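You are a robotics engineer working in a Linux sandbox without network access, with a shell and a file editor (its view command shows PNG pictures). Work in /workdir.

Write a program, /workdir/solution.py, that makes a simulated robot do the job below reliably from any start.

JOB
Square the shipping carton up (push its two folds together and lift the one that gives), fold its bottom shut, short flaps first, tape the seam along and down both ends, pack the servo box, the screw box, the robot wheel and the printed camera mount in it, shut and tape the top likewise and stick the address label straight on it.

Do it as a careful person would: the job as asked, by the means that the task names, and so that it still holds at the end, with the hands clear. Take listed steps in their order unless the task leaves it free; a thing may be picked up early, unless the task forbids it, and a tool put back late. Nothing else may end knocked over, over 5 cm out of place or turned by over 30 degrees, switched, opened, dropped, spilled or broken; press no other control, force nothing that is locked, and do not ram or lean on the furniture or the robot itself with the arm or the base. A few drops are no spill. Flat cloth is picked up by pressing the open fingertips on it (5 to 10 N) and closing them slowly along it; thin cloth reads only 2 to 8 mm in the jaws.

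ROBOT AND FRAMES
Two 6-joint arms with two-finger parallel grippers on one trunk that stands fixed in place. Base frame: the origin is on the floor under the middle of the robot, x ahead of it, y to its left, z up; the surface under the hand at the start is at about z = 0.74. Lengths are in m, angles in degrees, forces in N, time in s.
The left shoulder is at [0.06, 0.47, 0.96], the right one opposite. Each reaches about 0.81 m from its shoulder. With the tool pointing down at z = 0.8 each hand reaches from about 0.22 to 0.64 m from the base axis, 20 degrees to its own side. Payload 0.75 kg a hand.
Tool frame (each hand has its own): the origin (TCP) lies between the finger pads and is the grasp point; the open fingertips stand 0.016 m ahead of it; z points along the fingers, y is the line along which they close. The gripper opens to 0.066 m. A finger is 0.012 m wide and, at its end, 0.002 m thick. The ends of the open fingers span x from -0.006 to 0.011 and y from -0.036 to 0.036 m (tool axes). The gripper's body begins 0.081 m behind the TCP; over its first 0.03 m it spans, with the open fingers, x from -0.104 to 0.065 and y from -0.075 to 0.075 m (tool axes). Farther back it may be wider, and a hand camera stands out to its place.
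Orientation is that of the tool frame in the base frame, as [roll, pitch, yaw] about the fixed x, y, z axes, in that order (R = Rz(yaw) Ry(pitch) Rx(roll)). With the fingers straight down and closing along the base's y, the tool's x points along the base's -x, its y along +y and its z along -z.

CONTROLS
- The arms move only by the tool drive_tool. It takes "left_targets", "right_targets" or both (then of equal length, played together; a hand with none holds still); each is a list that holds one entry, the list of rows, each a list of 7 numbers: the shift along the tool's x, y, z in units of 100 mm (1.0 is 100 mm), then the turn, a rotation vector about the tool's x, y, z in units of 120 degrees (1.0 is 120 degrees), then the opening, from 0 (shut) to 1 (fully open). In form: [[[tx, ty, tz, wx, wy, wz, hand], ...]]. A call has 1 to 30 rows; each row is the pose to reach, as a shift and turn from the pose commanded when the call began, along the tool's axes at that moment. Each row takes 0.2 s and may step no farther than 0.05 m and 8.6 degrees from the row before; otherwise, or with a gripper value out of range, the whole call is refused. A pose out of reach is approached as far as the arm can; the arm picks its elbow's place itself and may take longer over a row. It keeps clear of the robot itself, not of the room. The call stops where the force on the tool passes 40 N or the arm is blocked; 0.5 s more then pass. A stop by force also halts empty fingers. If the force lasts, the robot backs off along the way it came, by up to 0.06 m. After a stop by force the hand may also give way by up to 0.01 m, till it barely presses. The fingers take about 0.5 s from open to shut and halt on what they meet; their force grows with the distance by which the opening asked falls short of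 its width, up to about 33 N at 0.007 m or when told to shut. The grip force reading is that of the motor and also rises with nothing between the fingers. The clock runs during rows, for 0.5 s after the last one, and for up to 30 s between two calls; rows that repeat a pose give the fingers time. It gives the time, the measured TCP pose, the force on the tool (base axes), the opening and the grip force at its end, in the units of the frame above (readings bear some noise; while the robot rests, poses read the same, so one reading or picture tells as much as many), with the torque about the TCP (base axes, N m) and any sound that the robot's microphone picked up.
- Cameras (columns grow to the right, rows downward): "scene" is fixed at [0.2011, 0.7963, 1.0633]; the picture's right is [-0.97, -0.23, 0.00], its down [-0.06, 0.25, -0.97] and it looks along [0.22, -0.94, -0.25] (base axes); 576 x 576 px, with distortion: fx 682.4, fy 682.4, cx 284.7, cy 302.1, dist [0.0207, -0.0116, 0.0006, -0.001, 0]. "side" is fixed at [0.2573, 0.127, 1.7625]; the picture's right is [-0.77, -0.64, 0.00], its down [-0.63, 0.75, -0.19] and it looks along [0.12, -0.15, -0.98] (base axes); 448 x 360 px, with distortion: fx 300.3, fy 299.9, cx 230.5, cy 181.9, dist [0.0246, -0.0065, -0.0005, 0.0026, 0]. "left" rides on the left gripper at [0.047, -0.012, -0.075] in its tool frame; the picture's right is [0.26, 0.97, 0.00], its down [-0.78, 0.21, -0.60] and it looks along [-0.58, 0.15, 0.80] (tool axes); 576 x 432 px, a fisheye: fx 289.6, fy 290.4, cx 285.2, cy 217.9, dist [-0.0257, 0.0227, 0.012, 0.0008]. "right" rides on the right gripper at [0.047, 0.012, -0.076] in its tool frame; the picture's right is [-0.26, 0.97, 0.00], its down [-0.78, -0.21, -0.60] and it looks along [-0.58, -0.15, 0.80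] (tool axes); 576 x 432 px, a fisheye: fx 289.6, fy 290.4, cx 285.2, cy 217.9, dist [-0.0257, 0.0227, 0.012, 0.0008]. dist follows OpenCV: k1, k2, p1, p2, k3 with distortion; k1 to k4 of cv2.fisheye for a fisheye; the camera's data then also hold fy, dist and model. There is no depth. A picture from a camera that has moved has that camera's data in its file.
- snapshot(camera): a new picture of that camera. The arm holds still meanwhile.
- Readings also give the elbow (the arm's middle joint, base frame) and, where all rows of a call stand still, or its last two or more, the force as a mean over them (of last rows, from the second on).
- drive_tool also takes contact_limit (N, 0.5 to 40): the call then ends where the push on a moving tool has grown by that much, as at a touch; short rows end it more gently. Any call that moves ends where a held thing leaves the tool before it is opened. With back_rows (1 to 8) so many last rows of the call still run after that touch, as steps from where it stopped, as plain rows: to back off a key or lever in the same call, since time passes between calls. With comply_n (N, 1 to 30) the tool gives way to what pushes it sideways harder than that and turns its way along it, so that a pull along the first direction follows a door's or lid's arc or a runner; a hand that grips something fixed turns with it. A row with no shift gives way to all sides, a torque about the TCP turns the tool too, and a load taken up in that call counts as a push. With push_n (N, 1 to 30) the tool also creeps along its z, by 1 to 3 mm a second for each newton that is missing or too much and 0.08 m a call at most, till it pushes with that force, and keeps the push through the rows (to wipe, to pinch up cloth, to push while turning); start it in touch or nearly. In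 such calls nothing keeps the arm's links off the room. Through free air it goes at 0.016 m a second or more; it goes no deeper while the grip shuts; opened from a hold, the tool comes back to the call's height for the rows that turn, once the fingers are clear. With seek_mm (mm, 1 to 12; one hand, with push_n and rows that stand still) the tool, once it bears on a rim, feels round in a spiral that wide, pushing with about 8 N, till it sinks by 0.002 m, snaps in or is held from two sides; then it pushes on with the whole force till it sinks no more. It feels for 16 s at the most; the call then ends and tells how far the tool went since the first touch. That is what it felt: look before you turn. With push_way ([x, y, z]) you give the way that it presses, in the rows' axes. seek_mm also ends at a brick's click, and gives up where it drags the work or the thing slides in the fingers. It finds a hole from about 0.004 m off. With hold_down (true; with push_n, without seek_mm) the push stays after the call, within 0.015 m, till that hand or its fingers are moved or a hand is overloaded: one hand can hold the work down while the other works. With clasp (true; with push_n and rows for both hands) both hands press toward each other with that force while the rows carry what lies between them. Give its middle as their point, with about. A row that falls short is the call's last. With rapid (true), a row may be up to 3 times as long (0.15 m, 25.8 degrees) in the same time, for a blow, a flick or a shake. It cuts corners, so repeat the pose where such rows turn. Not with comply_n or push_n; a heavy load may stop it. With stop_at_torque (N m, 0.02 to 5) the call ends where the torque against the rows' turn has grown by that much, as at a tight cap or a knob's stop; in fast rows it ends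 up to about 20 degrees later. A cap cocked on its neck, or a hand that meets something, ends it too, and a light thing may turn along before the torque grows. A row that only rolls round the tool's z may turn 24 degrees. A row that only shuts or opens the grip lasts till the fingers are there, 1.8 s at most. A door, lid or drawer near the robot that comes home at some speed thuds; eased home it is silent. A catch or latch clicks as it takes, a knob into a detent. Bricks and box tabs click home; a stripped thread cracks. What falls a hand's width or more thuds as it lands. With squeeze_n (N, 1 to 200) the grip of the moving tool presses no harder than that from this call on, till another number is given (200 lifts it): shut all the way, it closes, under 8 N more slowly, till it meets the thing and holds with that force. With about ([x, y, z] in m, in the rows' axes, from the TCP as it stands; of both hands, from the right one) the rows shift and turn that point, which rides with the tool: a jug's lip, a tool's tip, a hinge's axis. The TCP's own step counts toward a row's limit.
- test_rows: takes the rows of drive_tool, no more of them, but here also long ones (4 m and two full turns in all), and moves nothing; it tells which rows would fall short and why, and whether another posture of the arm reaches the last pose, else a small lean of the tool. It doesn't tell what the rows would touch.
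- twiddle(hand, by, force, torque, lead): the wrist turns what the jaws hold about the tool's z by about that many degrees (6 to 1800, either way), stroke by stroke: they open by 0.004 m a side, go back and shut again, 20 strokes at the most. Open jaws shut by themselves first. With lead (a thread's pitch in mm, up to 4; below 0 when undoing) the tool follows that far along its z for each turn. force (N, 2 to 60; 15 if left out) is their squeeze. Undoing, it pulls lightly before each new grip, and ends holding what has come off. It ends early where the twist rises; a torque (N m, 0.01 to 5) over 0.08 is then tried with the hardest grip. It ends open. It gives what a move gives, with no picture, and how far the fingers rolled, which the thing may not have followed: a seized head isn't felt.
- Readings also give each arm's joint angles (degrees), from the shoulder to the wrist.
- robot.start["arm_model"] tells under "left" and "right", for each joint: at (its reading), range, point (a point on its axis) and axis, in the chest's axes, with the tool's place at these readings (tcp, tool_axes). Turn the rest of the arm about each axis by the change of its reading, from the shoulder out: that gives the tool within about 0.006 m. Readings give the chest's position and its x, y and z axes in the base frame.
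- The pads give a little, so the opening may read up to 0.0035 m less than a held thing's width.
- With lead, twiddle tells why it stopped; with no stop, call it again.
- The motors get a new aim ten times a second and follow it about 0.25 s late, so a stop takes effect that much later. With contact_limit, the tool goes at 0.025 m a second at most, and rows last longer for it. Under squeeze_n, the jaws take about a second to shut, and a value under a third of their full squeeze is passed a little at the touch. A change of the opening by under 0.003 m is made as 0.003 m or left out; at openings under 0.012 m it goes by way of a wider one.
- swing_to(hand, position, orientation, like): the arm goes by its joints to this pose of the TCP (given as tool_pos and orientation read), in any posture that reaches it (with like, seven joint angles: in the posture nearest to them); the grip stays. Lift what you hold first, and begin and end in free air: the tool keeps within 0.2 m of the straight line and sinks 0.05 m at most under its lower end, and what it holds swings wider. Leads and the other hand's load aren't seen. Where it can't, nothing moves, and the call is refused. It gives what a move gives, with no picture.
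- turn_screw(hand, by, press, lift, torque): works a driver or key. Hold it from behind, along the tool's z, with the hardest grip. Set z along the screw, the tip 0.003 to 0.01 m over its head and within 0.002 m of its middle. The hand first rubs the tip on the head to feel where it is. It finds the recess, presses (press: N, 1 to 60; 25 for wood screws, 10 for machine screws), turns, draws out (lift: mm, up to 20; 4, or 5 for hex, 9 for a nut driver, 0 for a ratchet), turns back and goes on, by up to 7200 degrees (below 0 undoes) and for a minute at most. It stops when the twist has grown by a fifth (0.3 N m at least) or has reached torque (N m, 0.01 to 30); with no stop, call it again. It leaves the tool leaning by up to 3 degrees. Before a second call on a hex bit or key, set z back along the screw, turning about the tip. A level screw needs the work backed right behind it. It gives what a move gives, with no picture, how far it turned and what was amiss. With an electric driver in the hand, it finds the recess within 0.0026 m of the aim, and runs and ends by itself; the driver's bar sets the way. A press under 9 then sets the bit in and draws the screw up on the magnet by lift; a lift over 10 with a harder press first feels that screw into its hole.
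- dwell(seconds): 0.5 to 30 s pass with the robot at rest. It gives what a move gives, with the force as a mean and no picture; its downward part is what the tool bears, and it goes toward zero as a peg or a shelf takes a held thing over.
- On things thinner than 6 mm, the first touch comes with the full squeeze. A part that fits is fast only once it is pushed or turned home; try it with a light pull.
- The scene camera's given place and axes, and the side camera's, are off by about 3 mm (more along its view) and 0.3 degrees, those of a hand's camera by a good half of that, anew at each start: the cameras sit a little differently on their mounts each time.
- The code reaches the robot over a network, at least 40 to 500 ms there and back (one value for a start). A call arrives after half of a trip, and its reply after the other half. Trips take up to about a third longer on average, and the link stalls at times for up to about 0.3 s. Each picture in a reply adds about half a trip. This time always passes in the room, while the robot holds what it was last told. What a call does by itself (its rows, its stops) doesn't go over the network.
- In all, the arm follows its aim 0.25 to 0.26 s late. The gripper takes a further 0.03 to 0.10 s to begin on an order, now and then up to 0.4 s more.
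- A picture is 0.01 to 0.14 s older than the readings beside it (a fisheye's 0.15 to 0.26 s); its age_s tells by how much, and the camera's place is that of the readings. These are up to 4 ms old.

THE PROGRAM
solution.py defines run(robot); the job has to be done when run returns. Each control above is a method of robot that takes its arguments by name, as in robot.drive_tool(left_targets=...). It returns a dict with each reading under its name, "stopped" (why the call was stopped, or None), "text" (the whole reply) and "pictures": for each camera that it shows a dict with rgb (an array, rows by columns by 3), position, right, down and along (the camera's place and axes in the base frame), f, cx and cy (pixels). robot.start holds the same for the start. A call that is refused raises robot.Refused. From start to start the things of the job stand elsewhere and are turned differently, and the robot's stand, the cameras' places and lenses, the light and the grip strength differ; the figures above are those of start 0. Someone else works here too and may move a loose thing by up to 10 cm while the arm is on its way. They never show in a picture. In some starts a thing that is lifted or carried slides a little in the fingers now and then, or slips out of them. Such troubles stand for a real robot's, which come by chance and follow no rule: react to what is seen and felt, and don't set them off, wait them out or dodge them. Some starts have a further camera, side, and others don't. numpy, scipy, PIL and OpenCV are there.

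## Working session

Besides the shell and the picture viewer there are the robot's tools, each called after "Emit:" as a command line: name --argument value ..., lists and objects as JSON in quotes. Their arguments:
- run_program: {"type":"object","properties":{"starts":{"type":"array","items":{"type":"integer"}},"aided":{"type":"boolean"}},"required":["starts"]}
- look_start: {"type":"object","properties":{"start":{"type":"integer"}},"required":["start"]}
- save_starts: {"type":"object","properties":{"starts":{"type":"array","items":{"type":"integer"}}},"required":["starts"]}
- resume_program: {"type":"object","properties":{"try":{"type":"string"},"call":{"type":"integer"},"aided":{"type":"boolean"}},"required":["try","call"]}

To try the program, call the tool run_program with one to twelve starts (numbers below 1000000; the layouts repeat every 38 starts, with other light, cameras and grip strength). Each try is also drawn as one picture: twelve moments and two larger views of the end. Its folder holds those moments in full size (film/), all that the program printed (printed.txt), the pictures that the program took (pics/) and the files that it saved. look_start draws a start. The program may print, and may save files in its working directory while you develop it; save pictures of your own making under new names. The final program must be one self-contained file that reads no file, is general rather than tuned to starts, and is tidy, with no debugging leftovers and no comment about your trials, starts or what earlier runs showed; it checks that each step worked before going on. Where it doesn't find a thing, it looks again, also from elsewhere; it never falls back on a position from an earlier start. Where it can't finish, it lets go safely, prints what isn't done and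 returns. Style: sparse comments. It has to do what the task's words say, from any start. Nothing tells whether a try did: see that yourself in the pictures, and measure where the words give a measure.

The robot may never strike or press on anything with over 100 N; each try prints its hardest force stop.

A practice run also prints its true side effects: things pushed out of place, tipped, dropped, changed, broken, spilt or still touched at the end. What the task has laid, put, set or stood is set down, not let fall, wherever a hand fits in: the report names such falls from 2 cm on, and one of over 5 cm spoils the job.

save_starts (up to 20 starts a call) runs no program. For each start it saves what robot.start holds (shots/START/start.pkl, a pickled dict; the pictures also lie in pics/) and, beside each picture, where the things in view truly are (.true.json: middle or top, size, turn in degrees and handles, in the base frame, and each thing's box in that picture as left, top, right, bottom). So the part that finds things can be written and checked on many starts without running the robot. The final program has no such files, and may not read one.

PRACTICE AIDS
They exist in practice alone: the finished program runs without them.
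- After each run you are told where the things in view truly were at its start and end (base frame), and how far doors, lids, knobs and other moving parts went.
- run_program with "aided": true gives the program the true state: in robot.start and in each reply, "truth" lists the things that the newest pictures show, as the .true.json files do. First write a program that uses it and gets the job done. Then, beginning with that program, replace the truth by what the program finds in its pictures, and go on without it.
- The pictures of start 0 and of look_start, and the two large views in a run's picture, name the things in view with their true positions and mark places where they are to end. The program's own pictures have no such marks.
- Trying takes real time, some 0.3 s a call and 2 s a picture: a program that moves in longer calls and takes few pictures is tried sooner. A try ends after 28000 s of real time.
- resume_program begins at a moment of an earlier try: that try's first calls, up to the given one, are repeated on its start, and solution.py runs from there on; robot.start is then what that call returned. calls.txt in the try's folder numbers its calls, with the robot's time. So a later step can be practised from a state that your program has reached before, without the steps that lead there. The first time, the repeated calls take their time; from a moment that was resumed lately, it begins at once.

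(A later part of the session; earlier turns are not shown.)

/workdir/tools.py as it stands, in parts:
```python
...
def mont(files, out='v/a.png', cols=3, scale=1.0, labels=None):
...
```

```bash
cd /workdir && cat src/dbg.py src/main_dev.py exp/r1.py tools.py t3.py t5.py; cat exp/e14.py exp/e15.py exp/e17.py exp/e18.py exp/e19.py
```

```text
import json as _json, pickle as _pickle, os as _os, time as _time
np.set_printoptions(precision=4, suppress=True, linewidth=200)
_init, _take = Robot.__init__, Robot.take


class _Api:
    def __init__(self, robot, bot):
        self._r, self._bot = robot, bot

    def __getattr__(self, name):
        return getattr(self._r, name)

    def snapshot(self, camera):
        reply = self._r.snapshot(camera=camera)
        _note(self._bot, reply)
        return reply


def _note(self, reply):
    self.last.update({k: v for k, v in reply.items() if k != 'pictures'})
    self.calls += 1
    with open('log.jsonl', 'a') as f:
        f.write(_json.dumps({'n': self.calls, 't': self.last['time_s'], 'heard': self.heard.strip(), 'stopped': reply.get('stopped'), 'truth': reply.get('truth'), 'pic': list(reply.get('pictures') or ()),
                             'white': {a.name: list(map(float, a.white)) for a in self.arms if a.white is not None}, 'tag': getattr(self, 'tag', ''),
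                             **{a.name: {'angles': a.angles.tolist(), 'faults': a.faults.tolist(), 'aim': a.aim.tolist(), 'short': a.short.tolist(), 'gap': a.gap, 'force': a.force.tolist(), 'grip': self.last[a.name + '_gripper_force']} for a in self.arms}}) + '\n')


def _start(self, robot):
    self.last, self.calls = {k: v for k, v in robot.start.items() if k != 'pictures'}, 0
    _init(self, robot)
    self.api = _Api(robot, self)
    global BOT
    BOT = self


def _keep(self, reply):
    r = _take(self, reply)
    _note(self, reply)
    if reply.get('stopped'): say('STOP', str(reply['stopped'])[:90])
    return r


Robot.__init__, Robot.take = _start, _keep


def truth(cams=()):
    for c in cams:
        BOT.api.snapshot(camera=c)
    return {t['name'].replace('shipping carton ', ''): t for t in BOT.last.get('truth') or []}


def say(*a):
    with open('say.txt', 'a') as f:
        print('%.0f #%d' % (BOT.last['time_s'], BOT.calls), *a, file=f)


def mm(v):
    return (np.asarray(v) * 1000).round().astype(int)


def mark(job, name):
    arms = {a.name: dict(vars(a)) for a in job.arms}
    own = {k: v for k, v in vars(job).items() if k not in ('bot', 'left', 'right', 'arms')}
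    _pickle.dump((arms, own, BOT.calls, BOT.last), open('ck_%s.pkl' % name, 'wb'))
    say('MARK', name)


def restore(job, path):
    arms, own, BOT.calls, BOT.last = _pickle.load(open(path, 'rb'))
    for a in job.arms:
        vars(a).update(arms[a.name])
    vars(job).update(own)


def state():
    T = truth()
    c = T.get('shipping carton')
    return (c and '%s %s' % (c['centre'], c['yaw']), ' '.join('%s=%.0f' % (''.join(w[0] for w in k.split()), t['now']) for k, t in sorted(T.items()) if 'now' in t and abs(t['now']) > 1.5 and k not in ('back wall', 'right wall')))


def hands(tag=''):
    say(tag, *('%s short %s F %s gap %.4f' % (a.name[0], mm(a.short), a.force.round(0), a.gap) for a in BOT.arms), *state(), BOT.heard.strip())


def _wrap(cls, name, after=None):
    old = getattr(cls, name)
    def new(self, *a, **k):
        r = old(self, *a, **k)
        say(name, *(after(self, r, *a) if after else ()))
        return r
    setattr(cls, name, new)


_best_fit = best_fit
def best_fit(*a, **k):
    f = _best_fit(*a, **k)
    say('fit', f.x.round(3), 'share %.2f' % f.share, *state())
    return f


_move = Robot.move
def _moved(self, ways, *a, **k):
    r = _move(self, ways, *a, **k)
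    if getattr(self, 'loud', False) and not k.get('spin') == 8: hands('  mv')
    return r
Robot.move = _moved


def stages(job, todo, ck=None):
    import traceback
    if ck: restore(job, '/workdir/runs/%s/ck_%s.pkl' % ck)
    try:
        for name, step in todo:
            step()
            mark(job, name)
    except Exception as e:
        say('FAILED', repr(e), *traceback.format_exc().split('\n')[-8:] * (not isinstance(e, Failed)))
        print('FAILED', repr(e))


_wrap(Bench, 'shift', lambda s, r, arm, name, grasp, target: (r, arm.name, name, grasp, target.round(3), truth().get(name, {}).get('centre')))
_wrap(Bench, 'pick', lambda s, r, arm, name, grasp: (r, name, s.items[name].round(3), 'gap %.4f' % arm.gap))
_wrap(Bench, 'choose_flat', lambda s, r: (s.flat.round(3), '->', r.round(3)))
_wrap(Bench, 'survey', lambda s, r: (s.front, s.end))
_wrap(Job, 'bend')


def run(robot):
    job = Job(robot)
    def opened():
        job.bot.loud = True
        job.square_up()
    stages(job, [('laid', job.lay_out), ('square', opened), ('stood', lambda: job.stand(ON_FLAPS))])
import cv2, numpy as np, json, pickle, glob, os, sys
open('/tmp/all.py','w').write(''.join(open(_f).read() for _f in ['/workdir/src/%s.py'%n for n in 'kin cam bot see shapes scene room plan'.split()]+sorted(glob.glob('/workdir/src/job*.py'))))
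exec(compile(open('/tmp/all.py').read(),'/tmp/all.py','exec'))
np.set_printoptions(precision=4, suppress=True, linewidth=200)
def mm(v): return (np.asarray(v)*1000).round().astype(int)
def mont(files, out='v/a.png', cols=3, scale=1.0, labels=None):
    ims=[cv2.imread(f) if isinstance(f,str) else f for f in files]
    ims=[cv2.resize(i,None,fx=scale,fy=scale,interpolation=cv2.INTER_CUBIC if scale>1 else cv2.INTER_AREA) if scale!=1 else i.copy() for i in ims]
    h=max(i.shape[0] for i in ims); w=max(i.shape[1] for i in ims)
    rows=(len(ims)+cols-1)//cols
    M=np.zeros((rows*h,cols*w,3),np.uint8)
    for k,i in enumerate(ims):
        if labels: cv2.putText(i,str(labels[k]),(4,16),cv2.FONT_HERSHEY_SIMPLEX,0.5,(0,255,255),1)
        M[(k//cols)*h:(k//cols)*h+i.shape[0],(k%cols)*w:(k%cols)*w+i.shape[1]]=i
    cv2.imwrite(out,M)
def loadpic(f):
    j=json.load(open(f[:-4]+'.json')); j['rgb']=cv2.imread(f)[...,::-1].copy(); return j
def runs(n):
    return sorted(glob.glob('/workdir/runs/%03d_*'%n),key=lambda d:int(''.join(c for c in d.split('start')[-1] if c.isdigit())))
def last(): return max(int(os.path.basename(d).split('_')[0]) for d in glob.glob('/workdir/runs/*'))
def log(d): return [json.loads(l) for l in open(d+'/log.jsonl')]
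def fakearm(side,angles=None,faults=None):
    a=Arm.__new__(Arm); a.side=side; a.name='left' if side==LEFT else 'right'; a.faults=np.zeros(15) if faults is None else np.r_[faults,np.zeros(3)][:15]; a.angles=None if angles is None else np.array(angles); return a
def picfiles(d): return [f for f in sorted(glob.glob(d+'/pics/*.png'),key=lambda f:int(os.path.basename(f).split('_')[0])) if not os.path.basename(f).startswith('000')]
def shots(d,arms=None,sel=None):
    """(shot, log entry) of each picture of a run"""
    L=[j for j in log(d) if j['pic']]; F=picfiles(d); F=F[len(F)-len(L):]; out=[]; white={}
    for k,(f,j) in enumerate(zip(F,L)):
        if sel is not None and k not in sel and k-len(L) not in sel: continue
        n=j['pic'][0]; a=None
        if n in ('left','right'):
            a=arms[n] if arms else fakearm(LEFT if n=='left' else RIGHT,faults=j[n]['faults']); a.angles=np.array(j[n]['angles'])
        s=Shot(loadpic(f),j.get('white',{}).get(n) and np.array(j['white'][n]),a); s.file=f; out.append((s,j))
    return out
def things(js):
    T={}
    for j in js:
        for t in j['truth'] or []: T[t['name'].replace('shipping carton ','')]=t
    return T
def pics(d,cams=('',),out='v/a.png',cols=4,scale=0.7,sel=None,crop=None):
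    f=[x for x in picfiles(d) if any(c in os.path.basename(x) for c in cams)]
    if sel is not None: f=f[sel] if isinstance(sel,slice) else [f[i] for i in sel]
    ims=[cv2.imread(x) for x in f]
    if crop: ims=[i[crop[1]:crop[3],crop[0]:crop[2]] for i in ims]
    mont(ims,out,cols,scale,[os.path.basename(x)[:-4] for x in f]); print(d,len(f))
def ik(side,p,R): return [(q.round(0),round(margin(q))) for q in inverse(side,p,R)]
import os; os.environ['PARTS']='ALL'
from tools import *
import time
LAY=pickle.load(open('layouts.pkl','rb'))
def bench(i,cls=None):
    r=LAY[i]; b=(cls or Bench).__new__(cls or Bench); b.left,b.right=b.arms=fakearm(LEFT),fakearm(RIGHT)
    b.flat=r['flat']; b.label=r['address label']; b.items={n:r[n] for n in ITEMS}
    C=b.flat[:2]+0.255*heading(b.flat[2])[:2]
    b.gun=r.get('red tape gun',vec(0.46,flat_print(b.flat)[:,1].min()-0.09,5)); b.front,b.end=r.get('rims',(0.225 if min(p[0] for p in b.items.values())<0.315 else 0.275,max(0.24,max(p[1] for p in b.items.values())+0.06)))
    return b
if __name__=='__main__':
  for i in range(38):
    b=bench(i); t=time.time(); b.choose_site()
    try: p=b.choose_flat()
    except Failed: print(i,'none',b.site); continue
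    print(i,b.site[:2].round(3),b.flat.round(2),'->',p.round(2) if p is not b.flat else 'ok',b.opening(p,0.6),'%.1f'%(time.time()-t))
from lay2 import *
ims=[]
for i in range(38):
    b=bench(i,Job); b.choose_site(); b.body=[solid(*b.flat,(0.366,0.252,0.01),WIDE/2)]; t=time.time(); moves=[]
    def shift(arm,name,grasp,target): b.items[name]=target; moves.append('%s:%s/%d'%(arm.name[0],name[:3],grasp[1]))
    b.shift=shift; b.rest=lambda *a:None
    try:
        g=b.choose_flat(); b.make_room(g); res=''
    except Failed as e: res=str(e)
    print(i,*moves,res,'%.0fs'%(time.time()-t),end=' | ')
    ims.append(draw(b,[(solid(*g,(0.36,0.25,0.01),0.075),(200,0,0)),(solid(*b.site,(0.21,0.15,0.01)),(200,0,200))]))
mont(ims,'v/a.png',6,0.7,list(range(38)))


def run(robot):
    A = Arms(robot)
    resume_cmd(A, '026_start1')
    c, R = box_state(A, 'start', ['side'])
    u = heading(bearing(R[:, 0])); w = np.cross(Z, u)
    top = vec(c[0], c[1], 0.74 + 0.176)
    def short(h, off, hh, el=50):
        d = u * SIDE[h]
        return tip_pose(top - d * (0.105 - off) + (hh + 0.008) * Z, d, el)
    way = [(-0.035, 0.05), (0.0, 0.05), (0.025, 0.043), (0.043, 0.022), (0.047, 0.0), (0.043, -0.025), (0.04, -0.035)]
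    A.move(left=[(None, None, 0.5)], right=[(A.cmd['right'][0] + 0.03 * Z, None, 0.5)])
    for h in SIDE:
        swing_for(A, h, [short(h, -0.06, 0.11)] + [short(h, *k) for k in way])
    for k in way:
        A.move(**{h: [short(h, *k)] for h in SIDE}, step=0.015); both_state(A, str(k))
    A.look('scene')
    A.take(robot.dwell(seconds=5)); both_state(A, 'held')
    A.move(**{h: [short(h, 0.03, 0.03), short(h, -0.02, 0.11)] for h in SIDE}, step=0.02); both_state(A, 'free')
    c, R = box_pose(A, ['side']); top = vec(c[0], c[1], 0.74 + 0.176); u = heading(bearing(R[:, 0])); w = np.cross(Z, u)
    def long(h, off, hh, el=50):
        d = u * SIDE[h]; s = w * SIDE[h]
        return tip_pose(top - d * 0.018 - s * (0.075 - off) + (hh + 0.008) * Z, d, el) + (0,)
    way = [(-0.045, 0.10), (-0.045, 0.05), (-0.01, 0.05), (0.02, 0.043), (0.04, 0.022), (0.047, 0.0), (0.047, -0.015), (0.047, -0.03)]
    for k in way:
        A.move(**{h: [long(h, *k)] for h in SIDE}, step=0.015); both_state(A, str(k))
    A.look('scene')
    A.take(robot.dwell(seconds=6)); both_state(A, 'held')
    A.move(**{h: [long(h, 0.03, 0.04), long(h, 0.0, 0.11)] for h in SIDE}, step=0.02); both_state(A, 'free')
    A.look('scene'); A.look('side')


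def run(robot):
    A = Arms(robot)
    resume_cmd(A, '027_start1')
    A.move(left=[(A.cmd['left'][0] + vec(-0.03, 0.15, 0.03),)])
    for sgn, gaps in ((1, (0.045, 0.03, 0.02, 0.012)), (-1, (0.045, 0.03, 0.02))):
        c, R = box_pose(A, ['side']); top = vec(c[0], c[1], 0.74 + 0.176); u = heading(bearing(R[:, 0])); w = np.cross(Z, u)
        Rg = frame(-Z, x=-w)
        p = top + sgn * u * (0.105 - 0.008)
        if sgn > 0:
            swing_for(A, 'right', [(p + 0.12 * Z, Rg), (p, Rg)])
        A.move(right=[(p + 0.12 * Z, Rg, 1)])
        A.move(right=[(p + (0.016 - 0.022 + 0.004) * Z, Rg)], step=0.02); both_state(A, 'down')
        for g in gaps:
            A.move(right=[(A.cmd['right'][0] * vec(0, 0, 1) + (top + sgn * u * (0.108 - g / 2)) * vec(1, 1, 0), None, g / 0.066)] * 2); both_state(A, 'gap %.3f %.4f grip %.0f' % (g, A.gap('right'), A.last['right_gripper_force']))
        A.look('scene')
        A.take(robot.dwell(seconds=4)); both_state(A, 'held')
        A.move(right=[(p + A.cmd['right'][0] * vec(0, 0, 1) - p * vec(0, 0, 1), None, 1)] * 2)
        A.move(right=[(p + 0.12 * Z,)], step=0.02); both_state(A, 'free')
    A.look('scene'); A.look('right')


def run(robot):
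    A = Arms(robot)
    resume_cmd(A, '031_start1')
    c, R = box_pose(A, ['side']); u = heading(bearing(R[:, 0])); w = np.cross(Z, u); top = vec(c[0], c[1], 0.74 + 0.18)
    def long(h, off, hh):
        d = u * SIDE[h]; s = w * SIDE[h]
        return tip_pose(top + d * 0.0 - s * (0.078 - off + 0.035) + hh * Z, d, 45 if h == 'left' else 55) + (1,)
    swing_for(A, 'right', [long('right', -0.03, 0.12), long('right', -0.03, 0.05), long('right', 0.05, 0)])
    off = {h: 0.012 * Z for h in SIDE}
    for k in ((-0.03, 0.10), (-0.03, 0.05), (-0.02, 0.05)):
        track(A, off, step=0.04 if k[1] > 0.06 else 0.02, **{h: long(h, *k) for h in SIDE})
    ff = {h: 0 * Z for h in SIDE}
    for a, r0, tau in ((5, 0.052, 0.15), (18, 0.052, 0.22), (30, 0.05, 0.33), (42, 0.048, 0.42), (55, 0.045, 0.44), (68, 0.042, 0.35), (82, 0.04, 0.4), (92, 0.04, 0.5)):
        t = math.radians(a)
        goals = {h: long(h, r0 * math.sin(t), r0 * math.cos(t)) for h in SIDE}
        for h in SIDE:
            new = give(h, goals[h][0], tau / r0 * (w * SIDE[h] * math.cos(t) - Z * math.sin(t)))
            off[h] = off[h] + new - ff[h]; ff[h] = new
        track(A, off, gain=0.5, cap=0.06, **goals); both_state(A, 'a %d' % a)
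        print('      err', [((A.pose(h)[0] - goals[h][0]) @ np.column_stack([u, w, Z]) * 1000).round(0) for h in SIDE])
    A.look('scene')
    A.take(robot.dwell(seconds=8)); both_state(A, 'held')
    for k in ((0.04, 0.03), (0.025, 0.06), (0.0, 0.10)):
        A.move(step=0.02, **{h: [(long(h, *k)[0] + 0.015 * Z,)] for h in SIDE}); both_state(A, 'free')
    A.move(left=[(A.cmd['left'][0] - 0.1 * u + 0.02 * Z,)], right=[(A.cmd['right'][0] + 0.12 * u + 0.02 * Z,)])
    A.look('scene')
    pick_gun(A)
    c, R = box_pose(A, ['side']); u = heading(bearing(R[:, 0])); w = np.cross(Z, u); top = vec(c[0], c[1], 0.74 + 0.18)
    off = {'left': 0.012 * Z}
    for hh in (0.08, 0.06, 0.04, 0.02, 0.005, -0.002, -0.002):
        goal = tip_pose(top - 0.075 * u + hh * Z, u, 45) + (1,)
        track(A, off, gain=0.7, left=goal); both_state(A, 'straddle %.3f' % hh)
    A.look('scene'); A.look('left')


def run(robot):
    A = Arms(robot)
    resume_cmd(A, '033_start1')
    c, R = box_pose(A, ['side']); u = heading(bearing(R[:, 0])); w = np.cross(Z, u); top = vec(c[0], c[1], 0.919)
    def at(s, hh, phi=55):
        R = inline(u, phi)
        return (top + s * u + (hh + 0.012) * Z - R @ RO, R)
    A.move(right=[(A.cmd['right'][0] + 0.08 * Z,)])
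    A.move(right=[at(0.1, 0.08), at(0.0, 0.06)], step=0.03); A.look('left'); gun_report(A, 'over', top, u)
    for hh in (0.04, 0.03, 0.025):
        gun_servo(A, top + hh * Z, gun_axes(u, 55)); gun_report(A, 'servo', top, u)
    A.look('left')
    for k in range(5):
        ro, G = gun_true(A)
        A.move(right=[(A.cmd['right'][0] - 0.01 * Z - w * ((ro - top) @ w) + 0.004 * u,)], step=0.01); gun_report(A, 'down', top, u)
    A.look('left'); A.look('scene')
    for s in range(3):
        A.move(right=[(A.cmd['right'][0] + 0.03 * u,)], step=0.01); gun_report(A, 'on', top, u)
    A.look('left'); A.look('scene')


def run(robot):
    A = Arms(robot)
    resume_cmd(A, '041_start1')
    c, R = box_pose(A, ['side']); u = heading(bearing(R[:, 0])); w = np.cross(Z, u); top = vec(c[0], c[1], 0.919)
    def rep(tag):
        ro, G = gun_true(A); B = np.column_stack([u, w, Z]); g = B.T @ G
        print(tag, ((ro - top) @ B * 1000).round(0), 'phi %.0f' % math.degrees(math.atan2(-g[2, 0], -g[0, 0])), 'lag %.0f F %.0f' % ((A.cmd['right'][0] - A.pose('right')[0]) @ u * 1000, A.force('right') @ u), [e for e in extra(A.last) if 'stops so far' not in e] or '')
        return 'snap' in A.last['text']
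    def to(s, hh, phi, off=0, step=0.01):
        gun_servo(A, top + s * u + hh * Z + off * w, gun_axes(u, phi), step); return rep('to')
    def by(ds, dw, dz):
        A.move(right=[(A.cmd['right'][0] + ds * u + dw * w + dz * Z,)], step=0.01); return rep('by')
    for hh, phi in ((-0.04, 44), (-0.04, 52), (-0.04, 62), (-0.08, 44), (-0.08, 50)):
        to(0.14, hh, phi); to(0.132, hh, phi)
        if any(by(-0.007, 0, 0.002) for k in range(4)):
            break
        by(0.02, 0, 0)
    to(0.17, -0.04, 54)
    A.look('scene')
```

```bash
cd /workdir && cat exp/util.py | head -190; ls runs | tail -20; ls runs/047_start1 runs/047_start1/pics | head -60; cat start0/pics/000_scene.true.json 2>/dev/null | head -5; ls start0/pics
```

```text
def goto(A, h, p, R, quiet=True):
    sols = [q for q in inverse(h, p, R) if margin(q) > 0]
    if not sols:
        print('no ik', p, inverse(h, p, R)); return False
    q = min(sols, key=lambda q: np.abs(q - A.joints(h)).sum())
    try:
        r = A.swing(h, p, R, q)
        if not quiet or extra(r): show(A, 'swing', r, [h])
    except A.robot.Refused as e:
        print('refused', e); return False
    return True


def settle(A, n=1, **goals):
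    for _ in range(n):
        r = A.move(**{h: [(A.cmd[h][0] + p - A.pose(h)[0], R @ A.pose(h)[1].T @ A.cmd[h][1])] for h, (p, R) in goals.items()})
    return r


def slant(d, elev):
    return unit(d) * math.cos(math.radians(elev)) - Z * math.sin(math.radians(elev))


def touch_down(A, h, p, R, top=0.02, stepz=0.003, maxd=0.03):
    """lower till the tool stops following; returns commanded z offset at touch"""
    A.move(**{h: [(p + top * Z, R)]})
    z = A.pose(h)[0][2]
    d = top
    while d > top - maxd - 0.01:
        d -= stepz
        A.move(**{h: [(p + d * Z, R)]})
        lag = A.cmd[h][0][2] - A.pose(h)[0][2]
        if lag < -0.001:
            break
    return A.pose(h)[0][2]


ROLLER = vec(0.141, -0.05, 0)


def gunR(d, phi):
    a = -(d * math.cos(math.radians(phi)) + Z * math.sin(math.radians(phi))); c = np.cross(Z, d)
    return np.column_stack([a, np.cross(c, a), c])


def gun_state(A, Tp, TR, tag=''):
    g = truth(A).get('red tape gun')
    p, R = A.pose('right')
    G = R @ TR.T; o = p - G @ Tp
    lag = (A.cmd['right'][0] + A.cmd['right'][1] @ TR.T @ (ROLLER - Tp)) - (o + G @ ROLLER)
    s = '%s t=%.0f roller %s lag %s F %s gap %.4f' % (tag, A.last['time_s'], (o + G @ ROLLER).round(3), (lag * 1000).round(0), A.force('right'), A.gap('right'))
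    if g:
        s += ' true-est centre %s handle %s' % (((np.array(g['centre']) - o) * 1000).round(0), ((np.array(g['handles'][0]) - o - G @ vec(-0.094, -0.018, 0)) * 1000).round(0))
    print(s, [e for e in extra(A.last) if 'stops so far' not in e])


def gun_in_tool(A):
    g = truth(A).get('red tape gun')
    if not g:
        return None
    p, R = A.pose('right')
    c = R.T @ (np.array(g['centre']) - p); h = R.T @ (np.array(g['handles'][0]) - p)
    ang = math.degrees(math.atan2(c[0] - h[0], c[2] - h[2]))
    roll = math.degrees(math.asin((c[1] - h[1]) / np.linalg.norm(c - h))) - 10.85
    return 'h %s pitch %.1f roll %.1f' % ((h * 1000).round(0), ang, roll)


def cam_in_tool(h):
    s = SIDE[h]
    return vec(0.047, -0.012 * s, -0.075), Rot.from_matrix(np.column_stack([[0.26 * s, 0.97, 0], [-0.78, 0.21 * s, -0.6], [-0.58, 0.15 * s, 0.8]])).as_matrix()


def aim(h, eye, target, up=Z, above=12):
    """tool pose with the camera at eye and target `above` degrees over the picture's middle"""
    o, C = cam_in_tool(h)
    along = unit(target - eye)
    W = frame(along, y=-up)
    W = turn(W[:, 0], -above) @ W
    R = W @ C.T
    return eye - R @ o, R


def st(A, tag, r=None):
    p, R = A.pose('right')
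    ro = p + R @ vec(0, -0.032, 0.226)
    c = truth(A).get('shipping carton')
    print(tag, 't=%.0f' % A.last['time_s'], 'ro', ro.round(3), 'lag', ((A.cmd['right'][0] - p) * 1000).round(0), 'F', A.force('right').round(0), 'dR %.1f' % angle_between(R, A.cmd['right'][1]), gun_in_tool(A), c and c['centre'], [e for e in extra(A.last) if 'stops so far' not in e] or '')


RO = vec(0, -0.032, 0.226)


def inline(u, phi):
    """tool axes for the in-line gun: travel u, handle phi over the travel direction"""
    z = -(u * math.cos(math.radians(phi)) + Z * math.sin(math.radians(phi)))
    return frame(z, x=np.cross(u, Z))


def world_pitch(A, u):
    g = truth(A).get('red tape gun')
    d = unit(np.array(g['centre']) - np.array(g['handles'][0]))
    return math.degrees(math.asin(d @ np.cross(Z, u)))


def tube(A):
    T = truth(A)
    c = T['shipping carton']
    u = heading(c['yaw']); p = np.array(c['centre']); p[2] = 0.743
    th = T['left wall']['now'] if 'left wall' in T else 180 - T['back wall']['now']
    return p, u, th


def corner(p, u, th, out=0.003):
    t = math.radians(th)
    return p + (0.105 + 0.15 * math.cos(t) + out) * u + (0.15 * math.sin(t) + out) * Z


PIV = {'left bottom flap': (-0.105, -0.05, 0), 'right bottom flap': (0.105, -0.05, 0), 'front bottom flap': (0, -0.05, -0.0765), 'back bottom flap': (0, -0.05, 0.0765),
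       'left top flap': (-0.105, 0.05, 0), 'right top flap': (0.105, 0.05, 0), 'front top flap': (0, 0.05, -0.0765), 'back top flap': (0, 0.05, 0.0765)}


def box_pose(A, cams=()):
    """centre and axes (left->right, bottom->top, front->back)"""
    T = truth(A, cams)
    L = [np.array(PIV[k], float) for k in PIV if k in T]; P = [np.array(T[k]['pivot']) for k in PIV if k in T]
    if 'shipping carton' in T:
        L.append(vec(0, 0, -0.0765)); P.append(np.array(T['shipping carton']['centre']))
    for k, l in (('left wall', (-0.1065, 0, 0)), ('right wall', (0.1065, 0, 0)), ('back wall', (0, 0, 0.0765))):
        if k in T:
            L.append(vec(*l)); P.append(np.array(T[k]['centre']))
    L = np.array(L); P = np.array(P)
    R = Rot.align_vectors(P - P.mean(0), L - L.mean(0))[0].as_matrix()
    return P.mean(0) - R @ L.mean(0), R


def box_state(A, tag='', cams=()):
    c, R = box_pose(A, cams)
    T = truth(A)
    print(tag, 't=%.0f box' % A.last['time_s'], c.round(3), 'u %.1f/%.1f' % (bearing(R[:, 0]), math.degrees(math.asin(R[2, 0]))), 'up %.1f' % math.degrees(math.atan2(R[2, 1], R[2, 2])),
          ' '.join('%s=%.0f' % (''.join(w[0] for w in k.split()), t['now']) for k, t in sorted(T.items()) if 'now' in t and abs(t['now']) > 1.5))
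    return c, R


def brief(A, r=None, hands=('left', 'right')):
    print('    ', ' '.join('%s lag %s F %s' % (h[0], ((A.cmd[h][0] - A.pose(h)[0]) * 1000).round(0), A.force(h).round(0)) for h in hands), [e for e in extra(r or A.last) if 'stops so far' not in e] or '')


def clasp_pose(h, c, u, az, e, out=0.0):
    """hand on the end wall of a box whose grip centre is c; az: lean direction from up towards the far side"""
    w = np.cross(Z, u)
    n = Z * math.cos(math.radians(az)) + w * math.sin(math.radians(az))
    d = u * SIDE[h]
    R = frame(d * math.cos(math.radians(e)) - n * math.sin(math.radians(e)), x=-n)
    return c - d * (0.108 + out) - R @ vec(-0.006, 0, 0.016), R


def posture(h, poses):
    best = (-1e9, None)
    for q0 in inverse(h, *poses[0][:2]):
        q, m = q0, margin(q0)
        for pose in poses[1:]:
            q = follow(h, q, *pose[:2])
            if q is None:
                m = -999; break
            m = min(m, margin(q))
        if m > best[0]:
            best = (m, q0)
    return best


def swing_for(A, h, poses):
    m, q = posture(h, poses)
    print('swing', h, 'margin %.0f' % m, None if q is None else q.round(0))
    try:
        A.swing(h, *poses[0][:2], q)
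    except A.robot.Refused as e:
        print('refused', e); raise


def tube_axes(u, tip):
    """box axes (left->right, bottom->top, front->back) tipped from lying (0) to bottom-up (90)"""
    return turn(u, -tip) @ np.column_stack([u, np.cross(Z, u), Z])


def stand_pose(c_xy, u, tip, e0, lift=0.0):
    R = tube_axes(u, tip)
    t = math.radians(tip)
    c = vec(c_xy[0], c_xy[1], 0.74 + 0.078 * math.cos(t) + 0.125 * math.sin(t) + lift)
044_start1
044_start2
044_start3
045_start0
046_start1
046_start10
046_start11
046_start12
046_start2
046_start3
046_start4
046_start5
046_start6
046_start7
046_start8
046_start9
047_start0
047_start1
047_start12
048_start4
runs/047_start1:
calls.txt
ck_laid.pkl
ck_square.pkl
ck_stood.pkl
film
film.png
log.jsonl
pics
printed.txt
say.txt
solution.py

runs/047_start1/pics:
000_left.json
000_left.png
000_right.json
000_right.png
000_scene.json
000_scene.png
000_side.json
000_side.png
004_left.json
004_left.png
005_right.json
005_right.png
008_left.json
008_left.png
009_right.json
009_right.png
012_left.json
012_left.png
013_right.json
013_right.png
016_left.json
016_left.png
017_right.json
017_right.png
020_left.json
020_left.png
036_left.json
036_left.png
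054_left.json
054_left.png
055_right.json
055_right.png
079_left.json
079_left.png
080_right.json
080_right.png
099_left.json
099_left.png
100_right.json
100_right.png
117_left.json
117_left.png
119_right.json
119_right.png
137_left.json
137_left.png
000_left.json
000_left.png
000_right.json
000_right.png
000_scene.json
000_scene.png
000_side.json
000_side.png
```

View /workdir/start0/pics/000_side.png

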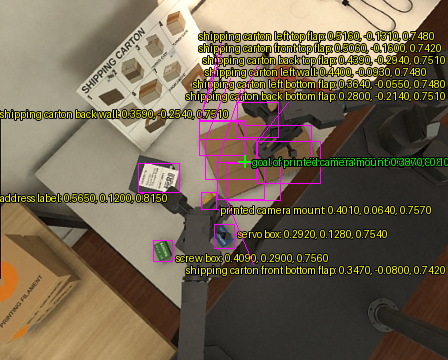

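```bash
cd /workdir && sed -n 190,260p exp/util.py; for r in 033 034 035 036 038 041 042; do echo $r $(ls runs/${r}_start1/pics | grep png | grep -v ^000 | tr '\n' ' '); done; ls runs | head -30 | tr '\n' ' '
```

```text
    c = vec(c_xy[0], c_xy[1], 0.74 + 0.078 * math.cos(t) + 0.125 * math.sin(t) + lift)
    G = frame(slant(Y, e0), x=-Z)
    return c + R @ vec(0.1065, -0.113, 0.0), R @ G


def tip_pose(tip, d, elev, flip=False):
    R = frame(slant(d, elev), x=(Z if flip else -Z) - unit(d) * (1e-3 if not flip else -1e-3))
    return tip - R[:, 2] * 0.016, R


def both_state(A, tag):
    T = truth(A); c, R = box_pose(A)
    print(tag, 't=%.0f box' % A.last['time_s'], c.round(3), 'u %.1f' % bearing(R[:, 0]), 'tilt %.1f' % math.degrees(math.acos(min(1, abs(R[2, 1])))),
          ' '.join('%s=%.0f' % (''.join(w[0] for w in k.split()), t['now']) for k, t in sorted(T.items()) if 'now' in t and abs(t['now']) > 1.5 and k not in ('back wall', 'right wall')),
          '|', ' '.join('%s %s' % (h[0], ((A.cmd[h][0] - A.pose(h)[0]) * 1000).round(0)) for h in SIDE), [e for e in extra(A.last) if 'stops so far' not in e] or '')
    return c, R


def track(A, off, gain=0.8, step=0.015, cap=0.045, **goals):
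    r = A.move(**{h: [(g[0] + off[h],) + tuple(g[1:])] for h, g in goals.items()}, step=step)
    for h, g in goals.items():
        off[h] = off[h] + gain * (g[0] - A.pose(h)[0])
        n = np.linalg.norm(off[h])
        if n > cap: off[h] *= cap / n
    return r


def give(h, p, F):
    """how far the command must lead for a force F at p"""
    r = (p - shoulder(h)) * vec(1, 1, 0)
    t = np.cross(Z, r)
    return t * (t @ F) / 88 + unit(r) * (unit(r) @ F) / 1500 + Z * F[2] / 1000


def pick_gun(A):
    goto(A, 'right', vec(0.45, -0.42, 0.98), DOWN)
    T = truth(A, ['right'])
    g = np.array(T['red tape gun']['centre']); G = turn(Z, T['red tape gun']['yaw'])
    TR = frame(slant(X, 75), x=-X); Tp = vec(-0.085, -0.018, 0.0)
    p, R = g + G @ Tp, G @ TR
    A.move(right=[(p + 0.07 * Z, R, 0.7)])
    A.move(right=[(p + 0.003 * Z, R)], step=0.02)
    A.grip('right', 0)
    a = G[:, 0]
    A.move(right=[(p + 0.23 * ((1 - math.cos(math.radians(th))) * a * 0.5 + math.sin(math.radians(th)) * Z) + 0.01 * Z, R) for th in (15, 30, 45, 60, 75)], step=0.02)
    p1 = A.cmd['right'][0] + 0.05 * Z
    A.move(right=[(p1, R), (p1, G @ DOWN)])
    for sq in (20, 12, 8):
        A.grip('right', 0, squeeze_n=sq); A.take(A.robot.dwell(seconds=1))
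    A.grip('right', 0, squeeze_n=200); print(gun_in_tool(A), A.last['right_gripper_force'])


def gun_true(A):
    g = truth(A).get('red tape gun')
    c, h = np.array(g['centre']), np.array(g['handles'][0])
    G0 = A.pose('right')[1] @ np.column_stack([Z, Y, -X])
    def res(r):
        G = Rot.from_rotvec(r).as_matrix() @ G0
        return np.r_[(c + G @ vec(-0.094, -0.018, 0) - h) / 0.0005, wrap(bearing(G[:, 0]) - g['yaw'], 180) * math.hypot(*G[:2, 0]) / 0.4,
                     (math.degrees(math.acos(abs(G[2, 2]))) - g['tilt']) / 0.4, r / 0.15]
    s = min((least_squares(res, r0) for r0 in (vec(0, 0, 0), 0.1 * G0[:, 0], -0.1 * G0[:, 0])), key=lambda s: s.cost)
    G = Rot.from_rotvec(s.x).as_matrix() @ G0
    return c + G @ ROLLER, G


def gun_axes(u, phi):
    return inline(u, phi) @ np.column_stack([Z, Y, -X])


def gun_report(A, tag, top, u):
    ro, G = gun_true(A); B = np.column_stack([u, np.cross(Z, u), Z]); g = B.T @ G
033 172_side.png 173_side.png 187_scene.png 194_scene.png 196_right.png 210_side.png 219_scene.png 220_left.png
034 221_side.png 224_left.png 225_right.png 229_left.png 230_scene.png 234_left.png 235_scene.png 237_left.png 238_scene.png 240_left.png 241_scene.png 243_left.png 244_scene.png 245_right.png
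035 222_side.png 225_left.png 229_left.png 236_left.png 237_scene.png 241_left.png 242_scene.png
036 242_side.png 247_scene.png 252_scene.png 253_right.png 259_scene.png 262_scene.png 263_side.png
038 222_side.png 225_left.png 232_left.png 240_scene.png 249_scene.png 258_scene.png 259_side.png
041 247_side.png 266_scene.png 278_scene.png 279_side.png
042 270_side.png 285_scene.png
003_start1 005_start1 006_start1 007_start1 008_start1 009_start1 010_start1 011_start1 012_start1 013_start1 014_start1 015_start1 016_start1 017_start1 018_start1 019_start1 020_start1 021_start1 022_start1 023_start1 024_start1 025_start1 026_start1 027_start1 028_start1 029_start1 030_start1 031_start1 032_start1 033_start1 
```

```bash
cd /workdir && python3 -c "
from tools import *
R='runs/%s_start1/pics/%s.png'
mont([R%('033','196_right'),R%('034','225_right'),R%('035','229_left'),R%('035','241_left'),R%('035','242_scene'),R%('042','285_scene')],'v/a.png',3,0.9)
"
```

```text
(no output)
```

View /workdir/v/a.png

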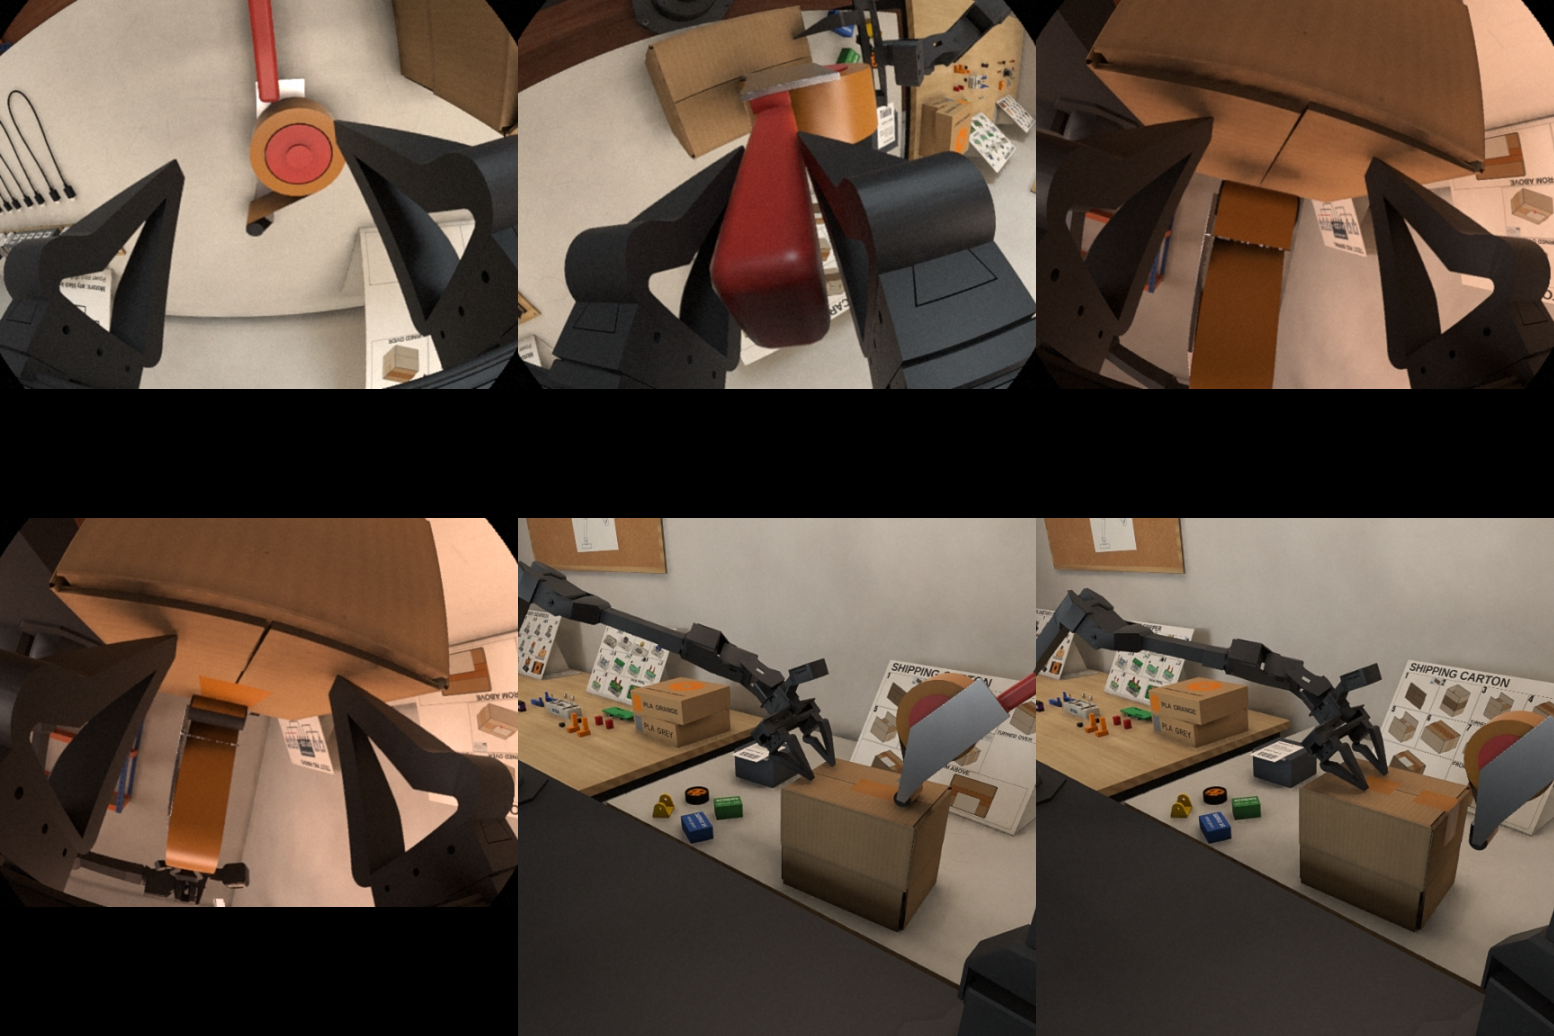

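```bash
cd /workdir && for r in 040 041 042; do echo == $r; awk '/^def run/{p=1} p' runs/${r}_start1/solution.py | tail -n 14 | cut -c1-200; cat runs/${r}_start1/printed.txt | cut -c1-110 | tail -n 32; done
```

```text
== 040
    p = A.cmd['left'][0]
    A.move(left=[(p + 0.035 * Z,), (p + 0.035 * Z + 0.05 * u,), (p + 0.05 * u - 0.005 * Z,)], step=0.02); brief(A)
    for k in range(3):
        by(-0.003, 0, -0.003)
    for k in range(7):
        by(0, 0, -0.01)
    A.look('scene')
    to(0.14, -0.06, 12)
    to(0.14, -0.06, 40)
    to(0.135, -0.06, 55)
    to(0.13, -0.06, 58)
    to(0.124, -0.06, 58)
    to(0.17, -0.04, 54)
    A.look('scene'); A.look('side')
     l lag [-6.  2. -7.] F [ 2. -3. 11.] r lag [1. 1. 8.] F [-6.  2. -2.] ['heard: rip']
by -3 0 -3 t=250 ro [121.   0.  -4.] phi 13 lean -0.0 skew -0.0 lag [-4.  1.  6.] F [ 4.  1. -0.] [0.31, -0.15
by -3 0 -3 t=250 ro [123.   2. -10.] phi 14 lean -0.0 skew 0.4 lag [-6.  0.  6.] F [ 5.  0. -0.] [0.31, -0.159
by -3 0 -3 t=251 ro [123.   3. -18.] phi 15 lean -0.0 skew 0.7 lag [-7.  1.  6.] F [ 4.  1. -1.] [0.31, -0.159
by 0 0 -10 t=252 ro [122.   3. -25.] phi 14 lean -0.0 skew 0.7 lag [-7.  0.  5.] F [ 4.  0. -0.] [0.31, -0.159
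by 0 0 -10 t=253 ro [122.   2. -38.] phi 15 lean 0.0 skew 0.7 lag [-7.  1.  5.] F [ 3.  0. -1.] [0.31, -0.159,
by 0 0 -10 t=254 ro [123.   1. -49.] phi 16 lean 0.0 skew 0.7 lag [-6.  2.  5.] F [ 4.  1. -1.] [0.31, -0.159,
by 0 0 -10 t=255 ro [122.  -1. -57.] phi 15 lean -0.0 skew 0.4 lag [-6.  2.  5.] F [ 4.  2. -1.] [0.31, -0.159
by 0 0 -10 t=256 ro [123.  -1. -68.] phi 16 lean -0.0 skew 0.4 lag [-6.  1.  5.] F [ 4.  0. -0.] [0.31, -0.159
by 0 0 -10 t=256 ro [123.  -0. -78.] phi 16 lean -0.0 skew 0.7 lag [-6.  2.  5.] F [4. 2. 0.] [0.31, -0.159, 0
by 0 0 -10 t=257 ro [123.  -0. -88.] phi 16 lean -0.0 skew 0.7 lag [-6.  2.  5.] F [ 3. -1.  0.] [0.31, -0.159
to 140 -60 12 t=259 ro [132.  -5. -63.] phi 12 lean -0.0 skew -1.2 lag [2. 3. 8.] F [-5. -7. -1.] [0.31, -0.15
to 140 -60 40 t=262 ro [141.   4. -67.] phi 40 lean -0.0 skew 0.2 lag [-3.  0. 16.] F [ 1.  2. -8.] [0.31, -0.
to 135 -60 55 t=265 ro [137.   3. -63.] phi 57 lean 0.0 skew 0.2 lag [-3. -1. 16.] F [ 1.  3. -7.] [0.31, -0.1
to 130 -60 58 t=266 ro [129.   2. -61.] phi 57 lean 0.0 skew 0.2 lag [-4. -1. 17.] F [ 1.  2. -8.] [0.31, -0.1
to 124 -60 58 t=266 ro [127.   3. -58.] phi 58 lean 0.0 skew 1.1 lag [-8. -2. 15.] F [ 4.  6. -5.] [0.31, -0.1
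to 170 -40 54 t=269 ro [169.  -3. -36.] phi 55 lean 0.0 skew 0.3 lag [-3.  1. 11.] F [-3. -8. -8.] [0.31, -0.1
== 041
    by(0, 0, -0.01)
    by(0.02, 0, 0)
    to(0.126, -0.045, 5)
    to(0.123, -0.045, 5)
    for k in range(5):
        by(-0.003, 0, 0)
    A.look('scene')
    by(0.02, 0, 0)
    to(0.14, -0.06, 40)
    to(0.135, -0.06, 58)
    for k in range(6):
        by(-0.004, 0, 0)
    to(0.17, -0.04, 54)
    A.look('scene'); A.look('side')
     l lag [ -6.   4. -17.] F [ 4. -5. 16.] r lag [1. 1. 8.] F [-6.  2. -2.] ['heard: rip']
to 126 -25 28 t=251 ro [124.   2. -28.] phi 27 lean -0.0 skew -0.0 lag [-2.  0. 14.] F [ 5.  7. -6.] [0.309, -
to 123 -25 28 t=252 ro [123.   1. -28.] phi 28 lean 0.0 skew -0.1 lag [-3. -1. 16.] F [ 4.  6. -7.] [0.309, -0
by -4 0 2 t=252 ro [122.  -0. -26.] phi 28 lean 0.0 skew -0.1 lag [-4. -1. 16.] F [ 5.  5. -7.] [0.309, -0.16,
by -4 0 2 t=253 ro [122.  -0. -26.] phi 29 lean -0.0 skew -0.1 lag [-7. -1. 16.] F [ 7.  7. -6.] [0.309, -0.16
by -4 0 2 t=254 ro [123.  -0. -29.] phi 31 lean -0.0 skew -0.4 lag [-8. -1. 16.] F [ 8.  9. -6.] [0.309, -0.16
by -4 0 2 t=255 ro [121.   1. -31.] phi 32 lean -0.0 skew 0.2 lag [-8. -1. 16.] F [ 8.  8. -5.] [0.309, -0.16,
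by -4 0 2 t=256 ro [122.   1. -35.] phi 34 lean 0.0 skew 0.2 lag [-8. -1. 16.] F [ 7.  8. -5.] [0.309, -0.16, 
by 0 0 -10 t=257 ro [123.  -0. -42.] phi 34 lean 0.0 skew -0.3 lag [-7. -0. 11.] F [ 7.  6. -3.] [0.309, -0.16
by 20 0 0 t=258 ro [133.  -3. -38.] phi 34 lean -0.0 skew -0.3 lag [1. 3. 8.] F [-5. -7. -5.] [0.309, -0.16, 0
to 126 -45 5 t=261 ro [127.  -2. -45.] phi 5 lean -0.0 skew -0.4 lag [3. 2. 7.] F [-5. -5. -1.] [0.309, -0.16,
to 123 -45 5 t=262 ro [126.  -0. -42.] phi 4 lean -0.0 skew -0.0 lag [-1.  2.  8.] F [ 1. -1. -2.] [0.309, -0.
by -3 0 0 t=263 ro [123.  -2. -44.] phi 4 lean -0.0 skew -0.4 lag [-1.  1.  9.] F [ 3.  3. -3.] [0.309, -0.16,
by -3 0 0 t=264 ro [122.   0. -45.] phi 4 lean -0.0 skew -0.0 lag [-3.  2. 11.] F [ 5.  3. -6.] [0.309, -0.16,
by -3 0 0 t=265 ro [122.   1. -47.] phi 4 lean -0.0 skew 0.7 lag [-5.  3. 12.] F [ 8.  3. -7.] [0.309, -0.16, 
by -3 0 0 t=266 ro [122.   2. -48.] phi 4 lean -0.0 skew 1.1 lag [-8.  4. 14.] F [12.  6. -9.] [0.309, -0.16, 
by -3 0 0 t=267 ro [122.   2. -49.] phi 4 lean -0.0 skew 1.1 lag [-11.   4.  14.] F [ 13.   5. -10.] [0.309, -
by 20 0 0 t=268 ro [128.   1. -42.] phi 4 lean -0.0 skew -0.0 lag [2. 0. 7.] F [-6. -5.  1.] [0.309, -0.159, 0
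to 140 -60 40 t=271 ro [140.  -0. -66.] phi 40 lean -0.0 skew -0.5 lag [-1.  0. 15.] F [ 1.  2. -8.] [0.309, -
to 135 -60 58 t=274 ro [136.   5. -65.] phi 59 lean -0.0 skew 0.8 lag [-2. -1. 17.] F [ 0.  2. -8.] [0.309, -0
by -4 0 0 t=275 ro [135.   5. -64.] phi 60 lean 0.1 skew 1.0 lag [-3. -2. 16.] F [ 2.  5. -7.] [0.309, -0.159,
by -4 0 0 t=276 ro [133.   6. -64.] phi 60 lean 0.1 skew 1.0 lag [-5. -1. 16.] F [ 2.  4. -5.] [0.309, -0.159,
by -4 0 0 t=276 ro [134.   7. -64.] phi 60 lean -0.0 skew 1.7 lag [-8. -2. 15.] F [ 4.  4. -4.] [0.309, -0.159
by -4 0 0 t=277 ro [134.   8. -64.] phi 60 lean -0.0 skew 1.7 lag [-11.  -3.  15.] F [ 5.  4. -1.] [0.309, -0.
by -4 0 0 t=278 ro [134.   8. -64.] phi 61 lean 0.1 skew 0.8 lag [-14.  -3.  14.] F [ 7.  5. -0.] [0.309, -0.1
by -4 0 0 t=279 ro [135.   8. -64.] phi 61 lean 0.1 skew 0.8 lag [-16.  -3.  13.] F [9. 5. 0.] [0.309, -0.159,
to 170 -40 54 t=281 ro [153.  -6. -34.] phi 54 lean -0.0 skew -0.4 lag [-0.  1. 10.] F [-3. -7. -6.] [0.309, -
== 042
        ro, G = gun_true(A); B = np.column_stack([u, w, Z]); g = B.T @ G
        print(tag, ((ro - top) @ B * 1000).round(0), 'phi %.0f' % math.degrees(math.atan2(-g[2, 0], -g[0, 0])), 'lag %.0f F %.0f' % ((A.cmd['right'][0] - A.pose('right')[0]) @ u * 1000, A.force('right
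        return 'snap' in A.last['text']
    def to(s, hh, phi, off=0, step=0.01):
        gun_servo(A, top + s * u + hh * Z + off * w, gun_axes(u, phi), step); return rep('to')
    def by(ds, dw, dz):
        A.move(right=[(A.cmd['right'][0] + ds * u + dw * w + dz * Z,)], step=0.01); return rep('by')
    for hh, phi in ((-0.04, 44), (-0.04, 52), (-0.04, 62), (-0.08, 44), (-0.08, 50)):
        to(0.14, hh, phi); to(0.132, hh, phi)
        if any(by(-0.007, 0, 0.002) for k in range(4)):
            break
        by(0.02, 0, 0)
    to(0.17, -0.04, 54)
    A.look('scene')
to [140.   2. -50.] phi 45 lag -3 F 0 
to [138.   2. -42.] phi 45 lag -3 F 5 
by [132.  -0. -39.] phi 45 lag -5 F 6 
by [125.   2. -37.] phi 45 lag -5 F 6 
by [121.   2. -36.] phi 45 lag -8 F 6 
by [123.   6. -37.] phi 46 lag -13 F 8 ['heard: rip']
by [127.  -0. -29.] phi 45 lag -1 F -3 
to [137.  -0. -41.] phi 51 lag -3 F 1 
to [135.   3. -41.] phi 52 lag -4 F 3 
by [130.   3. -41.] phi 53 lag -4 F 3 
by [125.   3. -40.] phi 53 lag -5 F 3 
by [126.   5. -40.] phi 54 lag -10 F 6 ['heard: snap']
to [157.  -2. -31.] phi 53 lag -1 F -3 
```

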